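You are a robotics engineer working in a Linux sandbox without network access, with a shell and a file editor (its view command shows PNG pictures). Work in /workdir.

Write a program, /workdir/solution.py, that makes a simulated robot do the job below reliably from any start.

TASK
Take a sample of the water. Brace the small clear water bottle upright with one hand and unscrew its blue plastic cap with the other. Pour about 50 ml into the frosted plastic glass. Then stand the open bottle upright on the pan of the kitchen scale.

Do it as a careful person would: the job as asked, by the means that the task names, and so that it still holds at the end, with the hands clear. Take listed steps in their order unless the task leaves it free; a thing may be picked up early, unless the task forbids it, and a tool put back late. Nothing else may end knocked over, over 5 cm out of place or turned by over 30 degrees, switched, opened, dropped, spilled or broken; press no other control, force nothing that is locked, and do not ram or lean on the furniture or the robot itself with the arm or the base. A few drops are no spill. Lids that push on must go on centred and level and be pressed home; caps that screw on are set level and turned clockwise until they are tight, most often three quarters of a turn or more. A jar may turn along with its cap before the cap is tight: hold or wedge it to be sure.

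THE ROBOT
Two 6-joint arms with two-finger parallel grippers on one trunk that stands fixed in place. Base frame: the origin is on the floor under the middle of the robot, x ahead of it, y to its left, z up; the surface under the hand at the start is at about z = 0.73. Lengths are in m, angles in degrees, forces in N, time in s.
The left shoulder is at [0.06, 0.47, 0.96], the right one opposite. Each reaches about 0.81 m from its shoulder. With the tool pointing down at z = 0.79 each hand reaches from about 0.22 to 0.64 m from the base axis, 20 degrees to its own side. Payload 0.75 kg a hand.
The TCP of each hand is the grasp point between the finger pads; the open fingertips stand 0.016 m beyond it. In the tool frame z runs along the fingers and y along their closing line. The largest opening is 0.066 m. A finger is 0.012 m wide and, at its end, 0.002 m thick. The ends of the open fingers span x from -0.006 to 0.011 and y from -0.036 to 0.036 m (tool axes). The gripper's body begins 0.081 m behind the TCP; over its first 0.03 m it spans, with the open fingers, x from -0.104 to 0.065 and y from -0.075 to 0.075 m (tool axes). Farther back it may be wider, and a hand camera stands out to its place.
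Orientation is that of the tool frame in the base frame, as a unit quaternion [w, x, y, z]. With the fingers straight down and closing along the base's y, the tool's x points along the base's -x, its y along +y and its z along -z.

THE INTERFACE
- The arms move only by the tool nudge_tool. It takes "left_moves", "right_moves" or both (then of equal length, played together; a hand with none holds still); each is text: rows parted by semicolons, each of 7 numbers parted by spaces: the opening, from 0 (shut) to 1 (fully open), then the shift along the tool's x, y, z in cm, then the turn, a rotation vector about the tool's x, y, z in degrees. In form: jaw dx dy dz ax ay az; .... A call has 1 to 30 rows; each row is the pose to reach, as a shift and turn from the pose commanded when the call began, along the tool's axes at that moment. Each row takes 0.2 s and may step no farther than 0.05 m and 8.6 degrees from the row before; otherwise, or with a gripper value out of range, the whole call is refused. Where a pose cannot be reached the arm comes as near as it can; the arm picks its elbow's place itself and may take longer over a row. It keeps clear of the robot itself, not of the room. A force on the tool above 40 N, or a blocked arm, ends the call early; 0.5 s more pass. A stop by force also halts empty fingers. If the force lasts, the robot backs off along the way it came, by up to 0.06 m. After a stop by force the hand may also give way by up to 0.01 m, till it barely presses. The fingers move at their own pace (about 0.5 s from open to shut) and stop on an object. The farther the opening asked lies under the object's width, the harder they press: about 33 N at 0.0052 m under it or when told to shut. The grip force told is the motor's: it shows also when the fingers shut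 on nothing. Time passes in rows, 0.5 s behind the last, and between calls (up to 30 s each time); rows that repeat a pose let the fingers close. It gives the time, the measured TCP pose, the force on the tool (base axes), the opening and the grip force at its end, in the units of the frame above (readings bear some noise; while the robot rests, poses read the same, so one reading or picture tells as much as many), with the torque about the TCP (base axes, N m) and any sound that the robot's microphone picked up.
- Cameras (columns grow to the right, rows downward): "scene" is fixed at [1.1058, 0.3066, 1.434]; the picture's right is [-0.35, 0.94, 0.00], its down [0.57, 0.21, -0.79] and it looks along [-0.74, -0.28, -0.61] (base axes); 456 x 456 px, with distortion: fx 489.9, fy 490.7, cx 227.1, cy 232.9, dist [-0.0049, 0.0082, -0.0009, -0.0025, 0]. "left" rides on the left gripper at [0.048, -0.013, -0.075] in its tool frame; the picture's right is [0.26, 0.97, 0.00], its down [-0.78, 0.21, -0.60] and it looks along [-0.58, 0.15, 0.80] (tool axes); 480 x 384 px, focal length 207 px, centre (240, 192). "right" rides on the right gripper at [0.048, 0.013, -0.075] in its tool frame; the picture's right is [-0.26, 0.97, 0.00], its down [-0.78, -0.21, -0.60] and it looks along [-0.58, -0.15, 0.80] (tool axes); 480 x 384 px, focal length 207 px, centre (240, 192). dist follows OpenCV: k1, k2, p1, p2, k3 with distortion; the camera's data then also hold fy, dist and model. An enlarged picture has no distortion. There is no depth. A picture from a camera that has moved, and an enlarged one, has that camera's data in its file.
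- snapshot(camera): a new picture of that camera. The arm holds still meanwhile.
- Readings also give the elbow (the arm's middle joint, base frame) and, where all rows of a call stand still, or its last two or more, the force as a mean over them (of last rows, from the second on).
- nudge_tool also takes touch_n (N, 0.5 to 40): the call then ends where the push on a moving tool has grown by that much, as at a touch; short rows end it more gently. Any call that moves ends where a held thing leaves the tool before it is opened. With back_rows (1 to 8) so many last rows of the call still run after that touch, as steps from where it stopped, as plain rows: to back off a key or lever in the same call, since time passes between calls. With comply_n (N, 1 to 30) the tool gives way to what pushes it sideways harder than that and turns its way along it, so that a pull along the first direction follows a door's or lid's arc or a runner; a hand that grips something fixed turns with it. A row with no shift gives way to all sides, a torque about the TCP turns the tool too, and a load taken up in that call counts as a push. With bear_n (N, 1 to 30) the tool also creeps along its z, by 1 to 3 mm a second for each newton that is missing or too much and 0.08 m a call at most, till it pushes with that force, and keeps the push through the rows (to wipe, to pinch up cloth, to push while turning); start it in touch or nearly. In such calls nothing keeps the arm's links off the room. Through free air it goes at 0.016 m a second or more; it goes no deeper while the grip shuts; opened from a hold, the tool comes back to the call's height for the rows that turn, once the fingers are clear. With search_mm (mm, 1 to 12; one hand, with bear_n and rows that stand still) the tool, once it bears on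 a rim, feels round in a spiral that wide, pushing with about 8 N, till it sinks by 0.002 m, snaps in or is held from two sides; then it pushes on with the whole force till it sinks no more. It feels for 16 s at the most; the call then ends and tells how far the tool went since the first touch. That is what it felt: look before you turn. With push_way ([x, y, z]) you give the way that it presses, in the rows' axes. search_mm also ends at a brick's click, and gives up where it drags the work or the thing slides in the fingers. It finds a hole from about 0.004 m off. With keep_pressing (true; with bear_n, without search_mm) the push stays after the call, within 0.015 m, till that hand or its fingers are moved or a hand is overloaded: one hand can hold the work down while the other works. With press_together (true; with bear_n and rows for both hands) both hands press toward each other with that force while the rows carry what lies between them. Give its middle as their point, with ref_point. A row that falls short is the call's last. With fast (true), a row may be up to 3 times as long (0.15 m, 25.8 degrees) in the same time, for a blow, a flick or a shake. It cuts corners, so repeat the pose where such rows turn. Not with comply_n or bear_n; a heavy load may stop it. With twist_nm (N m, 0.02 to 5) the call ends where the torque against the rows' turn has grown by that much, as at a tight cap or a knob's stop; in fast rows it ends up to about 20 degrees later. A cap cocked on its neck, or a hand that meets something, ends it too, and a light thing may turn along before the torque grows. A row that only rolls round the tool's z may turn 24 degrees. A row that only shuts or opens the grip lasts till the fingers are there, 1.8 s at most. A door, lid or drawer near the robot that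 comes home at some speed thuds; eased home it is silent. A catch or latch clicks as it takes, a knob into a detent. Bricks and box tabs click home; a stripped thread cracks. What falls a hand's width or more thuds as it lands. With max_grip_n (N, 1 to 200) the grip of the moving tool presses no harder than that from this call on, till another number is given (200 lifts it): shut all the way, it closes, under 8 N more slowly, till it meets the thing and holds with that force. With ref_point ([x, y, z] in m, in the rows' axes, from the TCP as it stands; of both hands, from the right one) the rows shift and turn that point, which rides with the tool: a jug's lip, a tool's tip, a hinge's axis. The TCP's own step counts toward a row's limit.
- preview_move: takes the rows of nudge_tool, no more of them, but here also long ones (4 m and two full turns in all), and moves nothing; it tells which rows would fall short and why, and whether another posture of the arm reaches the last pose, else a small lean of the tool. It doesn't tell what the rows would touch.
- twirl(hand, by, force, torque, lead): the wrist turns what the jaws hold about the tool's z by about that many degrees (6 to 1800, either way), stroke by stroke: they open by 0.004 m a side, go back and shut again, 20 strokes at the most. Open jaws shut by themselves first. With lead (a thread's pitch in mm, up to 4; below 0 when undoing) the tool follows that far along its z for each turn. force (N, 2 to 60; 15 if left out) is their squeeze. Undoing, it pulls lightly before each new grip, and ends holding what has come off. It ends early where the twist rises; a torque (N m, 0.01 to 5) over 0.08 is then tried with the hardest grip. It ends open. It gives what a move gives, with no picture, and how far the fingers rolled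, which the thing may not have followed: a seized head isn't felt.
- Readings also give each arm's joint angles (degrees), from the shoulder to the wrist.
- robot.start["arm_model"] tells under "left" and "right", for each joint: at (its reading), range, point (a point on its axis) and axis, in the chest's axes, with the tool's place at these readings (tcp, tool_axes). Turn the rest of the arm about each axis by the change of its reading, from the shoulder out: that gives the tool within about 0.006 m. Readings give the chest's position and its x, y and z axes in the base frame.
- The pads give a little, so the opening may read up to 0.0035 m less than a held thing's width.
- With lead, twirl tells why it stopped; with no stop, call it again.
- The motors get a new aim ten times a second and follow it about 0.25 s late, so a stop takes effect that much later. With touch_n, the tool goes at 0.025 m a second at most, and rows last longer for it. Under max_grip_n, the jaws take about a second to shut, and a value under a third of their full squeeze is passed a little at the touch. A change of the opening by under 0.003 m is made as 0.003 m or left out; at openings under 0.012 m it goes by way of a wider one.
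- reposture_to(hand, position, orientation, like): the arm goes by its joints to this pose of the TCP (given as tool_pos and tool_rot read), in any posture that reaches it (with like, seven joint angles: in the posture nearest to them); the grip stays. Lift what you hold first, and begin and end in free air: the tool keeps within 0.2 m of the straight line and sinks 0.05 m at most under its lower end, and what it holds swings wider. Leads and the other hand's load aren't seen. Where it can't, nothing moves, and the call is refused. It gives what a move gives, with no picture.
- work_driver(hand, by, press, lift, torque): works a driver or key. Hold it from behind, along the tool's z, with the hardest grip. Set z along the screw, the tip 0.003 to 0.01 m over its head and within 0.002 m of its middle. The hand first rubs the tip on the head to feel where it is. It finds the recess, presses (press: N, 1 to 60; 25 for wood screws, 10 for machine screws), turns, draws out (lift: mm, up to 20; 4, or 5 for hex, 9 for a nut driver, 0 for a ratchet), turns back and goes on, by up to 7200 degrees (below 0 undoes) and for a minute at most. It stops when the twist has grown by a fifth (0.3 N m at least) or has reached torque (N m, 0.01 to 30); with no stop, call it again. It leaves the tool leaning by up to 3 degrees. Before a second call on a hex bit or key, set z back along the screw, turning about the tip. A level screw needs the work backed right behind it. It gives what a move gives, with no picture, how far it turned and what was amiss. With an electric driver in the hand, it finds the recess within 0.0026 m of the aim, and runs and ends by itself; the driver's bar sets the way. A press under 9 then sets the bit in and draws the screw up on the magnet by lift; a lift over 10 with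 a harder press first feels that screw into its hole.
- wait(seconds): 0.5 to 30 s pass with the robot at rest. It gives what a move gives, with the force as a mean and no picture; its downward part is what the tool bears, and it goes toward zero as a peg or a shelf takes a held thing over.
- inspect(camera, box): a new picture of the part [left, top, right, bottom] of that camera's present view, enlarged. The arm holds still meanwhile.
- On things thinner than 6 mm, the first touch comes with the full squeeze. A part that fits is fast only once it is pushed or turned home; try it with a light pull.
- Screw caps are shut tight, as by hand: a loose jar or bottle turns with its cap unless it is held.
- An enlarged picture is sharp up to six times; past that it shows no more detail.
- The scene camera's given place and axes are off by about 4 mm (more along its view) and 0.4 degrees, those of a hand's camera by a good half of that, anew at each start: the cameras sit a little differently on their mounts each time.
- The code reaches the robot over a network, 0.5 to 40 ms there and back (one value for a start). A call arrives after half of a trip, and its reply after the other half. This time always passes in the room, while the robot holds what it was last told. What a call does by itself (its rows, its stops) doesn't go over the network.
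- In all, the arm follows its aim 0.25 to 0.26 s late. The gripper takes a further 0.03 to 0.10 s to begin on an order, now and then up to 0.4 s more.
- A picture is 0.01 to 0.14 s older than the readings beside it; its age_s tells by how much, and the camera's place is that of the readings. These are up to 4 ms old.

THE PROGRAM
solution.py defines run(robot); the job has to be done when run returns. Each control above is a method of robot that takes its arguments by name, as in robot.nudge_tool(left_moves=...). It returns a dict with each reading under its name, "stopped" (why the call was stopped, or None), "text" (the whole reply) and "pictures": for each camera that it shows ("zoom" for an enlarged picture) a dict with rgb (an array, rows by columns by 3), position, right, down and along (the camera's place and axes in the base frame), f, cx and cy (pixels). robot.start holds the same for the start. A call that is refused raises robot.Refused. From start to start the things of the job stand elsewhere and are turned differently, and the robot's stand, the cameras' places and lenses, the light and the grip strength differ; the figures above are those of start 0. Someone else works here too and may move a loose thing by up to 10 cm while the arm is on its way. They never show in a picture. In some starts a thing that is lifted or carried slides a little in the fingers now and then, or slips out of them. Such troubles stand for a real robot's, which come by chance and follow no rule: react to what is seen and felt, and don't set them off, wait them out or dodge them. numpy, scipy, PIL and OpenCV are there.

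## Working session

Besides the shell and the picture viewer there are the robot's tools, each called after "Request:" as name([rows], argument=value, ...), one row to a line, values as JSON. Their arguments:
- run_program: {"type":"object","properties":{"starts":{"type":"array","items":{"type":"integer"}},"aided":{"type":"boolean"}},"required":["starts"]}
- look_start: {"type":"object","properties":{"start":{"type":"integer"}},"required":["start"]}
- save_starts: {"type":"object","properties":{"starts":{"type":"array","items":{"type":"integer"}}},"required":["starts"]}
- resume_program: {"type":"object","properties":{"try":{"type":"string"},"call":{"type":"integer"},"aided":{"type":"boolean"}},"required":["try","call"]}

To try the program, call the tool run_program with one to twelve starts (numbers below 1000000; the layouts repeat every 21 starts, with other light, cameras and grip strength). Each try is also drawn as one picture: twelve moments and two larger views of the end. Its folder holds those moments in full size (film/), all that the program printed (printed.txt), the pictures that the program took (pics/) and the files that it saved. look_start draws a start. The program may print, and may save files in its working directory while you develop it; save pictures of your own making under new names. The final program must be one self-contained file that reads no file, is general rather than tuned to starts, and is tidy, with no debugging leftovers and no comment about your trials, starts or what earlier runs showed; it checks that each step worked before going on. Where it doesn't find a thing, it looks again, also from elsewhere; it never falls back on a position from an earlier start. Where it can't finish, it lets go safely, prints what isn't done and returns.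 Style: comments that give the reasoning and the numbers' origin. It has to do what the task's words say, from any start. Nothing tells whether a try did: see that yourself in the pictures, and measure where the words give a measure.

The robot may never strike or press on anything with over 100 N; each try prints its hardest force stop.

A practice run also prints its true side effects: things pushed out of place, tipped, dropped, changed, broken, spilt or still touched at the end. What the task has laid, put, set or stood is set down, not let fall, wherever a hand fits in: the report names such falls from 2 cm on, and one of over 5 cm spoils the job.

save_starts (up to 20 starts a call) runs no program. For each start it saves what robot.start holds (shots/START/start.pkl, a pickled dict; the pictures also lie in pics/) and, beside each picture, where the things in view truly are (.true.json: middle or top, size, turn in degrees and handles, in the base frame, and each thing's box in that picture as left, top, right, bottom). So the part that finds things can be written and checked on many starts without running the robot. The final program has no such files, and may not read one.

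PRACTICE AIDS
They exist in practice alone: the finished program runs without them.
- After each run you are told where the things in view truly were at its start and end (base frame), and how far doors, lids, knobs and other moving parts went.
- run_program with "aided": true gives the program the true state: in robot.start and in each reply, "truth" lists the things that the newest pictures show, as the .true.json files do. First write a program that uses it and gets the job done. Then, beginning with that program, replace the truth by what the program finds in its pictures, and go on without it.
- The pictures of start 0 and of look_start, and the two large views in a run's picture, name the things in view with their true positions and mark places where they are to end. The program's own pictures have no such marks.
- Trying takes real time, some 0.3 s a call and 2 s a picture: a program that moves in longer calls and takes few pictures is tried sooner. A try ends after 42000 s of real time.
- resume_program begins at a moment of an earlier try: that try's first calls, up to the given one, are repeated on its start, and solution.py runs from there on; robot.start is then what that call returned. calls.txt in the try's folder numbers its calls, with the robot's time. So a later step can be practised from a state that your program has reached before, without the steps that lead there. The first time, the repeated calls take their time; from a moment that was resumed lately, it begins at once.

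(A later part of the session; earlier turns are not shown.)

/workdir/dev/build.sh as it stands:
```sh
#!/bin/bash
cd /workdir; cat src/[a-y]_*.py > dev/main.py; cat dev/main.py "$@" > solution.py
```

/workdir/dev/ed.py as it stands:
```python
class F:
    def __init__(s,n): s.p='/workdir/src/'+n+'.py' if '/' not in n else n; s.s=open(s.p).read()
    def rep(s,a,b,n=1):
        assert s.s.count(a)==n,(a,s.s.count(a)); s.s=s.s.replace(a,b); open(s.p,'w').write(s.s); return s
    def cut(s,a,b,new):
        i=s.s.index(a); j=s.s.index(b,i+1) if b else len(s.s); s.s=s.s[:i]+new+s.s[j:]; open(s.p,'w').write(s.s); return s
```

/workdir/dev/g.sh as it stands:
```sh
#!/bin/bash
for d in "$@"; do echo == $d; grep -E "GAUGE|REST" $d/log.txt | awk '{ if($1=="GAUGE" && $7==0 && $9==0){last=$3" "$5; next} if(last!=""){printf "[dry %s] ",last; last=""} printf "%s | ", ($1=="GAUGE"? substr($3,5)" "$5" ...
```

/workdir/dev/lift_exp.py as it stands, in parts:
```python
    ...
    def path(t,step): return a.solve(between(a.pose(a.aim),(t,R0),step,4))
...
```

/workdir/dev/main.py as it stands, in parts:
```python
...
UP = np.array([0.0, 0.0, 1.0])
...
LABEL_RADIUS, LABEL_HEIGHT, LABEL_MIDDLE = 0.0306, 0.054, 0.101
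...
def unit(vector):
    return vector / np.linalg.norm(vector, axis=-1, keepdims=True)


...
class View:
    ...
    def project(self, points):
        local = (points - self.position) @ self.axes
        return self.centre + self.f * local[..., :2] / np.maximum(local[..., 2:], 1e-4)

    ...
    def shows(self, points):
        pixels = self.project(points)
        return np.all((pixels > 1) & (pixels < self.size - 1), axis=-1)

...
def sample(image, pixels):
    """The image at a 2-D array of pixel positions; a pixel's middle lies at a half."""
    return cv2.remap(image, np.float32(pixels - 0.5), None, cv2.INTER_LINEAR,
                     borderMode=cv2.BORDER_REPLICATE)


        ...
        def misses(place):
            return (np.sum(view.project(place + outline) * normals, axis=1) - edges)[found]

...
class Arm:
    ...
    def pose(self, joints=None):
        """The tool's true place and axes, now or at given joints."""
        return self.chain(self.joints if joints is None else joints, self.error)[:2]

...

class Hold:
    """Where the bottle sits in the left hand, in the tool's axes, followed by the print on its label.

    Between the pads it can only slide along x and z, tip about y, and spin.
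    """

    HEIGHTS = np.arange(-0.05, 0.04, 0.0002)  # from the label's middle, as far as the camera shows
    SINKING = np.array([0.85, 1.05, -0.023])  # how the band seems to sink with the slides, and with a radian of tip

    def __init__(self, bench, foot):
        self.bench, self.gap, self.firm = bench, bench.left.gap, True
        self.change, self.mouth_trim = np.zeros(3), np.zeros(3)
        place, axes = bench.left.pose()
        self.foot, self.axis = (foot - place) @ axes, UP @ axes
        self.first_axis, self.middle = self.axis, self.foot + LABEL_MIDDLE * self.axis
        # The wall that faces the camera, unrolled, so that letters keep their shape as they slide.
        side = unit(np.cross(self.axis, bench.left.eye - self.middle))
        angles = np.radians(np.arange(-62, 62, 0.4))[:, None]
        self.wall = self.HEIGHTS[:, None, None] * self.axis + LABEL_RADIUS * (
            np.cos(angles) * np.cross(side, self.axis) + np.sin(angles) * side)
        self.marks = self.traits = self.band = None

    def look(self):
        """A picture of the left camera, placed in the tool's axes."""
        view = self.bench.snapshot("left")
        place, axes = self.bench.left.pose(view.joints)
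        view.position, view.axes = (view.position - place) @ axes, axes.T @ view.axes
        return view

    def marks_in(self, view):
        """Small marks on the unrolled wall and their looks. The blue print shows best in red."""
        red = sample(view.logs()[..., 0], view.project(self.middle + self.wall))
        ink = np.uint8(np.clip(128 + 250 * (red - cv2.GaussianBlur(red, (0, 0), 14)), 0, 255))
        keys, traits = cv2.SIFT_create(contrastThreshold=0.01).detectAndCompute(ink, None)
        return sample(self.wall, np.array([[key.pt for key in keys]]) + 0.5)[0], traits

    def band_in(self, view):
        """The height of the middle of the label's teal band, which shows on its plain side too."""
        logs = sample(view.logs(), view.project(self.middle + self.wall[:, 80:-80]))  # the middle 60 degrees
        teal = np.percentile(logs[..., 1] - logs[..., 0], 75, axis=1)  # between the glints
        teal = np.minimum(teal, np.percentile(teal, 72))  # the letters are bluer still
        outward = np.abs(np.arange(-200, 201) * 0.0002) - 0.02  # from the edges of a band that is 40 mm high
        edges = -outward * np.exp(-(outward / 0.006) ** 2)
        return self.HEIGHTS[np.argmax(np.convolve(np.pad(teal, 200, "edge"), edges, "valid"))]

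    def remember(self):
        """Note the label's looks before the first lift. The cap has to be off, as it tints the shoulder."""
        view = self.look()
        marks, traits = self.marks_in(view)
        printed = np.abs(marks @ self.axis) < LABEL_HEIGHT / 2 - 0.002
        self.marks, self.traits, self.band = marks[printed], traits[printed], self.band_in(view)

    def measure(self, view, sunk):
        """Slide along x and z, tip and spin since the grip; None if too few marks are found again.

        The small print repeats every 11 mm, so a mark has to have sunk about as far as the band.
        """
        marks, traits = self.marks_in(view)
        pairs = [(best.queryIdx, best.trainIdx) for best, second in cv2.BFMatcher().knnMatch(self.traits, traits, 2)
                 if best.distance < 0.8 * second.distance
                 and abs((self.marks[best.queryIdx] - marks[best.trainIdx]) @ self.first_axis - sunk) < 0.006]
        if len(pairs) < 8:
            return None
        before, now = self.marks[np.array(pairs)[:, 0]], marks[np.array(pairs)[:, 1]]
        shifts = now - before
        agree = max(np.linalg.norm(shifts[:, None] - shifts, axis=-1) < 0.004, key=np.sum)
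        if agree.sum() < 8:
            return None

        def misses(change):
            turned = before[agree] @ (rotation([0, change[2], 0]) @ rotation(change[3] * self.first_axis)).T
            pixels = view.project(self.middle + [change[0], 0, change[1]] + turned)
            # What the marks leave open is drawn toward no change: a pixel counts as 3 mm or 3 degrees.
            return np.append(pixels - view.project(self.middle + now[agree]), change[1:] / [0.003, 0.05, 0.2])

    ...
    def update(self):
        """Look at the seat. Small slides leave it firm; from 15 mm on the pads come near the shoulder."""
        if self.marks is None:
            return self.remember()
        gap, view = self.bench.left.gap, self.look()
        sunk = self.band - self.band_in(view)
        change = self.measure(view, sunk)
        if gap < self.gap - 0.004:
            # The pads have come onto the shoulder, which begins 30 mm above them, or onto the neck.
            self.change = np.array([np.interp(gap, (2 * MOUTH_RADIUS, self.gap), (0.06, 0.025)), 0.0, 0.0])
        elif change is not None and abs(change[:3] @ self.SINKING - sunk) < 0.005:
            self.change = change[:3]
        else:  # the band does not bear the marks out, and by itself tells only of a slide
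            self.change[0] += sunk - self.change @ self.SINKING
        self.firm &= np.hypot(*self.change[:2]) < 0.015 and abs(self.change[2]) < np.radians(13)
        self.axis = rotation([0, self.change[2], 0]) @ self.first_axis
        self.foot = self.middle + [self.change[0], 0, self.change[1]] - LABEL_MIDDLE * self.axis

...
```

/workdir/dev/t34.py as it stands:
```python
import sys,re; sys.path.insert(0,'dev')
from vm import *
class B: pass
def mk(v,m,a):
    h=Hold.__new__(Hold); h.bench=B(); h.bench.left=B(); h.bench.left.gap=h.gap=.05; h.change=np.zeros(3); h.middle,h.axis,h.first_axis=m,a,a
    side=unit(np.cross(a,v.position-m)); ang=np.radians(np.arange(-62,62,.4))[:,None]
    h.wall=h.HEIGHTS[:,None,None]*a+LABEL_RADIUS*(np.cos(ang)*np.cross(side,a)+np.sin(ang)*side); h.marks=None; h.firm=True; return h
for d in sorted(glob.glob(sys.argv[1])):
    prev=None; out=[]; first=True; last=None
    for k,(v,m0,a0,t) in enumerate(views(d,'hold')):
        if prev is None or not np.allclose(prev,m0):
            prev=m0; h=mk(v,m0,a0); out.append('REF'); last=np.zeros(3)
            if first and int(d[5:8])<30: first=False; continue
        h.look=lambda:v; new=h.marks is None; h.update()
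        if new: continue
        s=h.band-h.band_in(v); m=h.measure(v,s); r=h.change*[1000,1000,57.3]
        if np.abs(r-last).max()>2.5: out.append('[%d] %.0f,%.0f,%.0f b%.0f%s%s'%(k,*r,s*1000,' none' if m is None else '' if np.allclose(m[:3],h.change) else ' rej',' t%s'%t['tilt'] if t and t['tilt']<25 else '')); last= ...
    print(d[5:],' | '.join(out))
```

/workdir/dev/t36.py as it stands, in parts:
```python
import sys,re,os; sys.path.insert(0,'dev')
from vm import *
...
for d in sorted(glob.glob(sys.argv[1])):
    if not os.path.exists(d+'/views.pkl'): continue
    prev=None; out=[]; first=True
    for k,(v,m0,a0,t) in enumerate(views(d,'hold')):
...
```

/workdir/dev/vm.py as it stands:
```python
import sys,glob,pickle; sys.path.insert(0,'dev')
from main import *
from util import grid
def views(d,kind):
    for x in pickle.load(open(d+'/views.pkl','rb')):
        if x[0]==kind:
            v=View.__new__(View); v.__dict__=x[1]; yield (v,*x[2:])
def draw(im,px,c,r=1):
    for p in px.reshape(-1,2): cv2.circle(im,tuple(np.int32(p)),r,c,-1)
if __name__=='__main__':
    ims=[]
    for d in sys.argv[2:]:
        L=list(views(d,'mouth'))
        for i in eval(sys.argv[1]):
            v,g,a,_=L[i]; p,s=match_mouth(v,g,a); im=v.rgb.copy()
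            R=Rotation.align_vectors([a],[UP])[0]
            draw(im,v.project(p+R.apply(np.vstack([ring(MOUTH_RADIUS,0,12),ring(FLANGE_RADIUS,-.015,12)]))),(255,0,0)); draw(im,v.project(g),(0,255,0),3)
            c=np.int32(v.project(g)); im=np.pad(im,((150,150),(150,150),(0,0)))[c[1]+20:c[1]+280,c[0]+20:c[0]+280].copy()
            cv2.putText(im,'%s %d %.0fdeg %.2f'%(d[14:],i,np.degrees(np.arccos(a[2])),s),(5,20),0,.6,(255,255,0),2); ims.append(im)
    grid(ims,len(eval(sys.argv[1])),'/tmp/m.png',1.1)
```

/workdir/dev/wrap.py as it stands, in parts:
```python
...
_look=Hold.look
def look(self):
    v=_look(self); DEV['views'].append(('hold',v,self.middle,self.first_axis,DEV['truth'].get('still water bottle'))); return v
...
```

```bash
cd /workdir; python - <<'E'
import sys; sys.path.insert(0,'dev')
from ed import F
f=F('f_water')
f.cut('class Hold:','    def look(self):','''class Hold:
    """Where the bottle sits in the left hand, in the tool's axes, followed by the print on its label.

    Between the pads it can only slide along x and z, tip about y, and spin. The label's teal field
    tells surely but roughly how far it has slid; small marks in the print then tell the rest.
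    """

    SINKING = np.array([0.85, 1.05, -0.023])  # how the label seems to sink with the slides, and with a radian of tip

    def __init__(self, bench, foot):
        self.bench, self.gap, self.firm = bench, bench.left.gap, True
        self.change, self.mouth_trim = np.zeros(3), np.zeros(3)
        place, axes = bench.left.pose()
        self.foot, self.axis = (foot - place) @ axes, UP @ axes
        self.first_axis, self.middle = self.axis, self.foot + LABEL_MIDDLE * self.axis
        self.fine, self.coarse = self.unrolled(0.045, 62, 0.0002), self.unrolled(0.075, 47, 0.001)
        self.marks = self.traits = self.field = None

    def unrolled(self, reach, spread, cell):
        """The wall that faces the camera, in square cells from the label's middle: print slides on it unchanged."""
        side = unit(np.cross(self.axis, self.bench.left.eye - self.middle))
        angles = np.arange(-np.radians(spread), np.radians(spread), cell / LABEL_RADIUS)[:, None]
        return np.arange(-reach, reach, cell)[:, None, None] * self.axis + LABEL_RADIUS * (
            np.cos(angles) * np.cross(side, self.axis) + np.sin(angles) * side)

''')
f.cut('    def marks_in(self, view):','''        def misses(change):''','''    def marks_in(self, view):
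        """Small marks on the unrolled wall and their looks. The blue print shows best in red."""
        red = sample(view.logs()[..., 0], view.project(self.middle + self.fine))
        ink = np.uint8(np.clip(128 + 250 * (red - cv2.GaussianBlur(red, (0, 0), 14)), 0, 255))
        keys, traits = cv2.SIFT_create(contrastThreshold=0.01).detectAndCompute(ink, None)
        return sample(self.fine, np.array([[key.pt for key in keys]]) + 0.5)[0], traits

    def field_in(self, view):
        """How the teal changes up the wall, with the letters wiped out. Glints run upright and add little."""
        logs = sample(view.logs(1.0), view.project(self.middle + self.coarse))
        teal = cv2.morphologyEx(logs[..., 1] - logs[..., 0], cv2.MORPH_OPEN, np.ones((3, 3), np.uint8))
        return np.gradient(cv2.GaussianBlur(teal, (0, 0), 2.5), axis=0) * view.shows(self.middle + self.coarse)

    def remember(self):
        """Note the label's looks before the first lift, when the cap no longer tints the shoulder."""
        view = self.look()
        marks, traits = self.marks_in(view)
        printed = np.abs(marks @ self.axis) < LABEL_HEIGHT / 2 - 0.002
        self.marks, self.traits = marks[printed], traits[printed]
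        self.field = self.field_in(view)[45:-45, 6:-6].copy()  # leaves room for 45 mm of slide and 11 degrees of spin

    def sunk_in(self, view):
        return 0.001 * (45 - np.argmax(cv2.matchTemplate(self.field_in(view), self.field, cv2.TM_CCORR).max(axis=1)))

    def measure(self, view, sunk):
        """Slide along x and z, tip and spin since the grip; None if too few marks are found again.

        The small print repeats every 11 mm, so a mark has to have sunk about as far as the field.
        """
        marks, traits = self.marks_in(view)
        pairs = [(best.queryIdx, best.trainIdx) for best, second in cv2.BFMatcher().knnMatch(self.traits, traits, 2)
                 if best.distance < 0.8 * second.distance
                 and abs((self.marks[best.queryIdx] - marks[best.trainIdx]) @ self.first_axis - sunk) < 0.006]
        if len(pairs) < 8:
            return None
        before, now = self.marks[np.array(pairs)[:, 0]], marks[np.array(pairs)[:, 1]]
        shifts = now - before
        agree = max(np.linalg.norm(shifts[:, None] - shifts, axis=-1) < 0.004, key=np.sum)
        if agree.sum() < 8:
            return None

''')
f.rep("sunk = self.band - self.band_in(view)","sunk = self.sunk_in(view)")
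f.rep("# the band does not bear","# the field does not bear")
t=F('/workdir/dev/t34.py')
t.cut("    side=unit(","for d in sorted","    h.bench.left.eye=v.position; h.fine,h.coarse=h.unrolled(0.045, 62, 0.0002), h.unrolled(0.075, 47, 0.001); h.marks=None; h.firm=True; return h\n")
t.rep("s=h.band-h.band_in(v)","s=h.sunk_in(v)").rep("    prev=None; out","    if not os.path.exists(d+'/views.pkl'): continue\n    prev=None; out").rep("import sys,re","import sys,re,os").rep("    print(d[5:],","    if len(out)>1: print(d[5:],")
E
dev/build.sh dev/wrap.py; python dev/t34.py 'runs/0[23]*' 2>&1 | cut -c1-1000
```

```text
020_start1 REF | [4] 9,0,-2 b9 t2 | [5] 8,1,-11 b13 | [6] 8,2,-22 b17 | [7] 8,3,-27 b19
020_start7 REF | REF | [5] 15,-0,-1 b13 t1 | REF | REF
021_start1 REF | [5] 2,-1,-3 b2 | [6] 3,-3,-8 b7
021_start26 REF | [3] 0,-1,-4 b1 t1
021_start7 REF | REF | REF | REF | [11] 4,-1,-2 b3 t1
022_start1 REF | [4] 0,-1,-3 b0 t1
022_start2 REF | [2] 27,6,-7 b29 t6 | [3] 28,7,-4 b29 t6 | REF | [6] 30,-0,0 b30 none t5 | [7] 35,-0,0 b30 none t8 | [9] 38,-0,0 b33 none
022_start7 REF | [4] 13,-2,-8 b16 t7
023_start2 REF | [4] 3,-3,-3 b2 t6 | [5] 1,-6,-10 b3 | [6] 4,-5,-3 b2 | [7] 1,0,-1 b3 | [8] -0,3,-1 b3 | [16] 6,-3,0 b4 | [17] 8,-3,0 b4 none t7
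027_start2 REF | [5] 3,-5,-4 b2 | [10] 2,-2,-3 b2 | [11] 4,-5,-3 b2 | [12] 1,-2,-4 b2 | [13] 3,-5,-4 b2 | [31] 5,-5,-7 b5 t2
027_start4 REF | [2] 28,1,1 b27 t1 | REF | REF | [10] 4,-1,-2 b3 t2 | REF | REF | REF | [50] 5,-2,-2 b4 t1 | [51] 10,-1,-1 b9 t1
027_start5 REF | [11] 0,-1,-3 b0 | [31] 6,-4,-1 b4 t0
027_start6 REF | [2] 18,2,-1 b18 t1 | REF | [8] 2,-3,-3 b1 t3 | [32] 4,-4,-6 b3 t1
029_start11 REF | [3] -13,-2,2 b-13 t1 | [5] -24,-2,3 b-24 t0 | [6] -23,-5,-3 b-23 t3 | [7] 31,-5,-3 b30 none t3 | [8] -23,-5,-3 b-23 t4
029_start4 REF | [2] 30,2,-9 b33 t8 | [3] 31,5,-6 b33 t8 | REF | [8] 3,-4,-4 b2 t3 | [19] 4,-6,-11 b6 | [20] 6,-6,-8 b6 t3 | [24] 4,-6,-11 b6 | [26] 9,-6,-11 b6 rej t3 | REF | [58] -0,-0,-3 b0 t1
029_start8 REF | [3] -1,-1,5 b-3 t0 | [5] -6,-1,3 b-7 t0 | [9] -13,-2,6 b-15 t0 | [10] -13,-5,-5 b-12 t4 | [12] -21,-5,-4 b-22 none t0
029_start9 REF | [2] 16,1,-9 b20 t6 | REF | [8] 4,-3,-8 b6 t3 | [9] 6,-3,-5 b5 | [10] 7,-2,-2 b5 | [13] 6,-3,-4 b6 | [17] 8,-2,-1 b6 | [18] 10,-2,-4 b11 | [30] 13,-2,-6 b12 none | [31] 10,-2,-6 b11 | [32] 12,-2,-6 b11 none
030_start17 REF | [1] 14,0,-6 b16 t1 | [2] 16,1,-3 b16 t6 | REF | [5] 30,4,-3 b30 t2 | REF | [8] 31,5,-0 b29 t5 | REF | [13] 3,-2,-2 b0 t4 | [14] 6,-2,-4 b5 | REF | [29] 3,-1,1 b0 | [34] 1,-2,-2 b0 t2 | REF | [39] 8,-2,-6 b7 t5 | [41] 11,-1,-0 b7 | [42] 8,-2,-5 b7 | [44] 10,-1,-1 b8 | [45] 8,-2,-5 b7 t4 | [46] 11,-1,0 b7 t4 | REF | REF | [56] 4,-2,-3 b2 t2 | [57] 6,-1,-2 b5 t2 | [58] 10,0,-7 b12
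030_start2 REF | [6] -1,-0,-3 b0 | [13] -3,-0,-7 b0 | [14] -0,-0,-2 b0
```

```bash
cd /workdir; dev/g.sh runs/030_start{8,16,2,18} | cut -c1-1800; cat dev/vg.py | head -30
```

```text
== runs/030_start8
[dry t=169.37 78.9] 0.29 80.2 V0.0 r1 f0.0 q7.0 | 0.43 80.2 V0.0 r1 f0.0 q1.0 | 0.57 80.2 V3.9 r0 f0.0 q0.0 | 1.46 81.1 V3.9 r1 f4.0 q1.9 | 1.60 81.1 V13.3 r1 f4.5 q3.3 | 1.75 81.1 V8.6 r1 f8.8 q5.8 | 1.89 81.1 V9.4 r0 f9.7 q5.8 | 2.03 81.1 V9.4 r1 f10.5 q5.8 | 2.17 81.1 V8.6 r1 f11.0 q5.1 | 2.31 81.1 V8.6 r0 f10.9 q4.5 | 2.46 81.1 V7.8 r0 f9.9 q3.9 | 3.04 81.7 V10.2 r0 f9.2 q0.7 | 3.41 81.8 V14.8 r0 f10.9 q1.8 | 3.56 81.8 V13.3 r1 f11.9 q2.6 | 3.70 81.8 V17.2 r1 f14.0 q3.8 | 3.84 81.8 V24.6 r1 f16.6 q3.8 | 3.98 81.8 V21.2 r0 f18.9 q5.1 | 4.13 81.8 V24.6 r1 f22.5 q6.8 | 4.27 81.8 V22.9 r1 f23.8 q7.5 | 4.84 83.3 V24.6 r1 f30.4 q10.1 | 4.98 83.3 V33.1 r1 f32.9 q11.1 | 5.12 83.3 V29.7 r1 f31.7 q9.7 | 5.27 83.3 V35.6 r1 f33.9 q10.5 | 5.41 83.3 V36.4 r1 f37.0 q10.6 | 5.56 83.3 V37.3 r1 f38.6 q10.6 | 5.71 83.3 V36.4 r1 f39.2 q10.1 | 5.85 83.3 V38.1 r1 f40.5 q9.7 | 6.00 83.3 V40.7 r1 f41.2 q9.0 | 6.14 83.3 V39.8 r1 f40.8 q8.3 | 6.28 83.3 V41.6 r1 f42.0 q8.8 | 6.43 83.3 V39.0 r1 f43.0 q8.0 | 6.57 83.3 V39.0 r1 f43.5 q7.4 | 6.72 83.3 V43.4 r1 f43.8 q6.2 | 6.86 83.3 V44.3 r1 f44.6 q6.1 | 7.01 83.3 V47.0 r1 f45.6 q6.5 | REST 52.4 [52.4 52.4 52.4] after [45.6  6.5] lag 1.05 tilt 83.3 | 
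== runs/030_start16
[dry t=186.68 84.1] 7.80 85.3 V7.8 r1 f8.2 q7.0 | 7.95 85.3 V0.0 r1 f4.7 q7.0 | 8.09 85.3 V7.8 r0 f8.4 q5.5 | 8.24 85.3 V10.2 r1 f9.2 q5.5 | 8.38 85.3 V15.6 r1 f11.8 q6.7 | 8.54 85.3 V8.6 r1 f11.1 q6.0 | 8.68 85.3 V13.3 r0 f13.7 q6.6 | 8.83 85.3 V11.7 r1 f14.4 q6.2 | 9.65 85.9 V14.8 r1 f16.8 q5.4 | 9.79 85.9 V18.8 r1 f17.7 q5.5 | 9.94 85.9 V17.2 r1 f18.3 q5.4 | 0.08 85.9 V22.0 r1 f19.4 q5.6 | 0.23 85.9 V19.5 r0 f20.1 q5.6 | 0.37 85.9 V17.2 r0 f20.7 q4.6 | 0.52 85.9 V22.0 r1 f21.3 q4.6 | 0.66 85.9 V18.8 r1 f21.6 q3.8 | 0.81 85.9 V22.0 r0 f22.5 q4.7 | 1.84 86.8 V30.5 r1 f27.9 q5.2 | 1.99 86.8 V31.4 r1 f31.0 q5.7 | 2.13 86.8 V32.2 r1 f32.9 q6.7 | 2.27 86.8 V32.2 r1 f33.8 q6.6 | 2.42 86.8 V33.1 r1 f34.8 q6.8 | 2.56 86.8 V35.6 r1 f36.3 q7.8 | 2.70 86.8 V34.7 r1 f35.9 q6.8 | 2.85 86.8 V39.0 r0 f37.7 q7.9 | 2.99 86.8 V34.7 r1 f37.6 q6.8 | 3.14 86.8 V40.7 r1 f40.7 q7.4 | 3.28 86.8 V39.0 r1 f39.7 q6.3 | 3.42 86.8 V39.0 r1 f40.5 q5.9 | 3.57 86.8 V44.3 r1 f41.8 q6.9 | 3.72 86.8 V40.7 r1 f42.2 q5.9 | 3.87 86.8 V39.0 r1 f42.2 q5.8 | 4.01 86.8 V40.7 r1 f42.7 q5.3 | 4.16 86.8 V40.7 r0 f41.8 q4.7 | 4.30 86.8 V44.3 r1 f42.5 q4.8 | 4.45 86.8 V42.5 r0 f43.0 q4.5 | 4.60 86.8 V45.2 r0 f43.7 q4.4 | 4.74 86.8 V46.1 r0 f46.2 q4.4 | REST 49.7 [49.7 49.7 49.7] after [46.2  4.4] lag 0.79 tilt 86.8 | 
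== runs/030_start2
[dry t=204.38 82.0] 5.51 83.0 V6.2 r1 f6.4 q7.0 | 5.66 83.0 V13.3 r1 f9.8 q5.6 | 5.82 83.0 V9.4 r0 f9.5 q5.6 | 5.96 83.0 V9.4 r1 f10.5 q6.5 | 6.11 83.0 V12.5 r1 f11.5 q6.6 | 6.25 83.0 V10.2 r0 f12.0 q5.7 | 6.39 83.0 V10.9 r0 f11.9 q5.4 | 6.54 83.0 V6.2 r1 f11.6 q3.6 | 7.14 84.5 V10.9 r1 f11.0 q1.0 | 7.29 84.5 V20.3 r1 f13.1 q2.7 | 7.43 84.5 V18.8 r1 f15.6 q4.4 | 7.58 84.5 V18.0 r1 f18.1 q5.0 | 7.72 84.5 V18.8 r1 f19.0 q5.2 | 7.87 84.5 V14.1 r1 f19.5 q3.8 | 8.02 84.5 V23.7 r1 f20.4 q4.7 | 8.16 84.5 V28.8 r1 f21.7 q6.0 | 8.30 84.5 V29.7 r1 f26.2 q7.8 | 8.86 84.8 V28.8 r1 f33.1 q10.8 | 9.00 84.8 V33.1 r1 f33.4 q9.6 | 9.15 84.8 V39.0 r1 f39.3 q10.8 | 9.30 84.8 V33.9 r1 f36.5 q10.3 | 9.44 84.8 V40.7 r1 f38.1 q10.6 | 9.59 84.8 V38.1 r1 f39.0 q9.6 | 9.74 84.8 V42.5 r1 f43.0 q11.0 | REST 46.1 [46.1 46.1 46.1] after [43. 11.] lag 0.29 tilt 84.8 | 
== runs/030_start18
[dry t=180.17 81.1] 1.16 82.0 V5.5 r1 f5.6 q7.0 | 1.30 82.0 V9.4 r1 f7.9 q4.2 | [dry t=181.45 82.0] 1.59 82.0 V7.8 r0 f8.1 q5.5 | 1.74 82.0 V3.9 r1 f7.9 q4.0 | 1.88 82.0 V7.8 r1 f8.0 q4.0 | 2.02 82.0 V7.8 r0 f8.0 q3.3 | 2.17 82.0 V6.2 r0 f8.4 q3.1 | 3.04 82.8 V7.8 r1 f7.9 q1.0 | 3.19 82.8 V12.5 r1 f11.1 q2.7 | 3.33 82.8 V14.8 r1 f12.3 q3.3 | 3.48 82.8 V16.4 r0 f13.8 q4.0 | 3.62 82.8 V18.8 r1 f16.5 q5.3 | 3.76 82.8 V17.2 r1 f17.6 q6.0 | 3.91 82.8 V19.5 r0 f19.3 q5.9 | 4.06 82.8 V23.7 r0 f21.0 q7.2 | 4.20 82.8 V20.3 r0 f22.0 q7.0 | 5.04 84.1 V27.1 r1 f28.0 q8.3 | 5.18 84.1 V27.1 r1 f28.7 q7.7 | 5.32 84.1 V29.7 r1 f29.7 q7.6 | 5.47 84.1 V30.5 r1 f30.6 q7.2 | 5.61 84.1 V30.5 r1 f31.5 q7.0 | 5.75 84.1 V32.2 r1 f32.4 q6.9 | 5.89 84.1 V33.9 r1 f33.8 q7.0 | 6.04 84.1 V33.9 r1 f34.5 q7.2 | 6.18 84.1 V37.3 r1 f35.6 q7.2 | 6.33 84.1 V37.3 r1 f37.6 q7.8 | 6.47 84.1 V37.3 r1 f38.7 q7.8 | 6.61 84.1 V39.8 r1 f40.0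 q7.9 | 6.75 84.1 V39.8 r1 f41.1 q7.9 | 6.90 84.1 V40.7 r1 f41.3 q7.8 | 7.06 84.1 V41.6 r0 f42.4 q7.7 | 7.20 84.1 V42.5 r1 f43.4 q7.5 | 7.34 84.1 V42.5 r1 f44.1 q7.3 | 7.49 84.1 V45.2 r0 f45.2 q7.3 | REST 50.6 [50.6 50.6 50.6] after [45.2  7.3] lag 0.74 tilt 84.1 | 
import sys; sys.path.insert(0,'dev')
from vm import *
ims=[]; idx=eval(sys.argv[1])
for d in sys.argv[2:]:
    L=list(views(d,'gauge')); 
    import re
    G=[l for l in open(d+'/log.txt') if l.startswith('GAUGE')]
    t0=next(float(l.split()[2][2:]) for l in G if float(l.split()[6])>2 )
    k0=int(np.argmin([abs(x[-1]-t0) for x in L]))
    for i in idx:
        v,rim,m,a,t=L[min(k0+i,len(L)-1)]; im=v.rgb.copy()
        way=unit(a*[1,1,0]); lip=m+MOUTH_RADIUS*unit(np.cross(np.cross(a,-UP),a)); 
        for sp,c in((0,(255,0,0)),(.15,(0,255,0))):
            T=np.sqrt(2*(lip[2]-np.array([rim[2]+.02,rim[2],rim[2]-.03,rim[2]-.06]))/9.81)[:,None]
            draw(im,v.project(lip+way*sp*T-UP*9.81/2*T*T),c,2)
        draw(im,v.project(rim),(0,0,255),2)
        cv2.putText(im,'%s %d %.1f f%.0f d%.0f'%(d[14:],i,t-t0,1000*(lip[2]-rim[2]),1000*(lip-rim)@way),(65,20),0,.6,(255,255,0),2); ims.append(im[:,60:420])
grid(ims,len(idx),'/tmp/m.png',0.85)
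```

View /workdir/runs/030_start8/film.png

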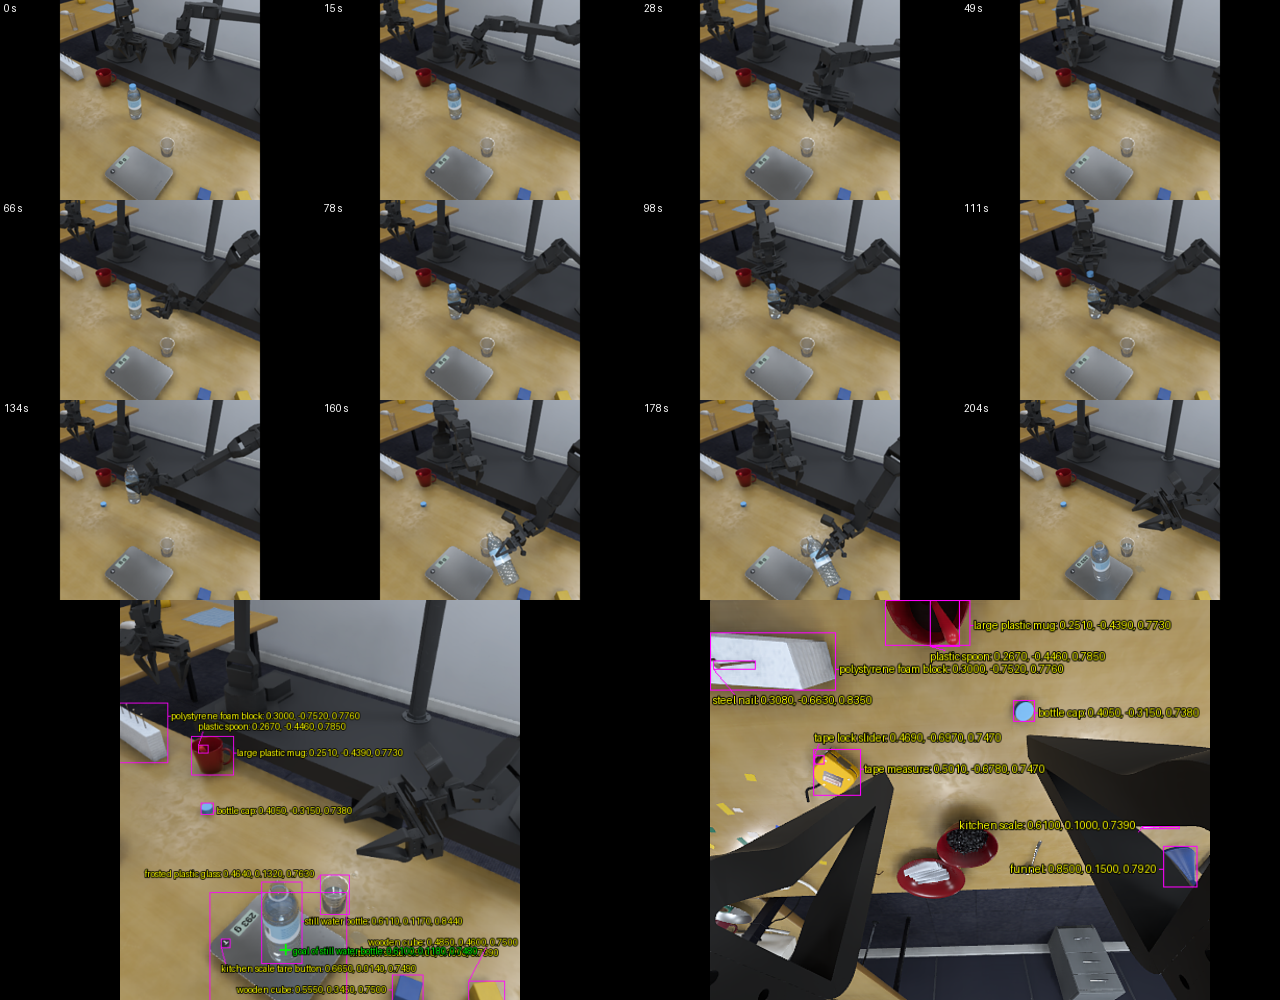

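```bash
cd /workdir; sed -i 's/ims.append(im\[:,60:420\])/ims.append(im)/; s/0.85)$/0.62)/' dev/vg.py; python dev/vg.py '[-3,-1,2,8,20,60]' runs/030_start{8,16,2,14}
```

```text
(no output)
```

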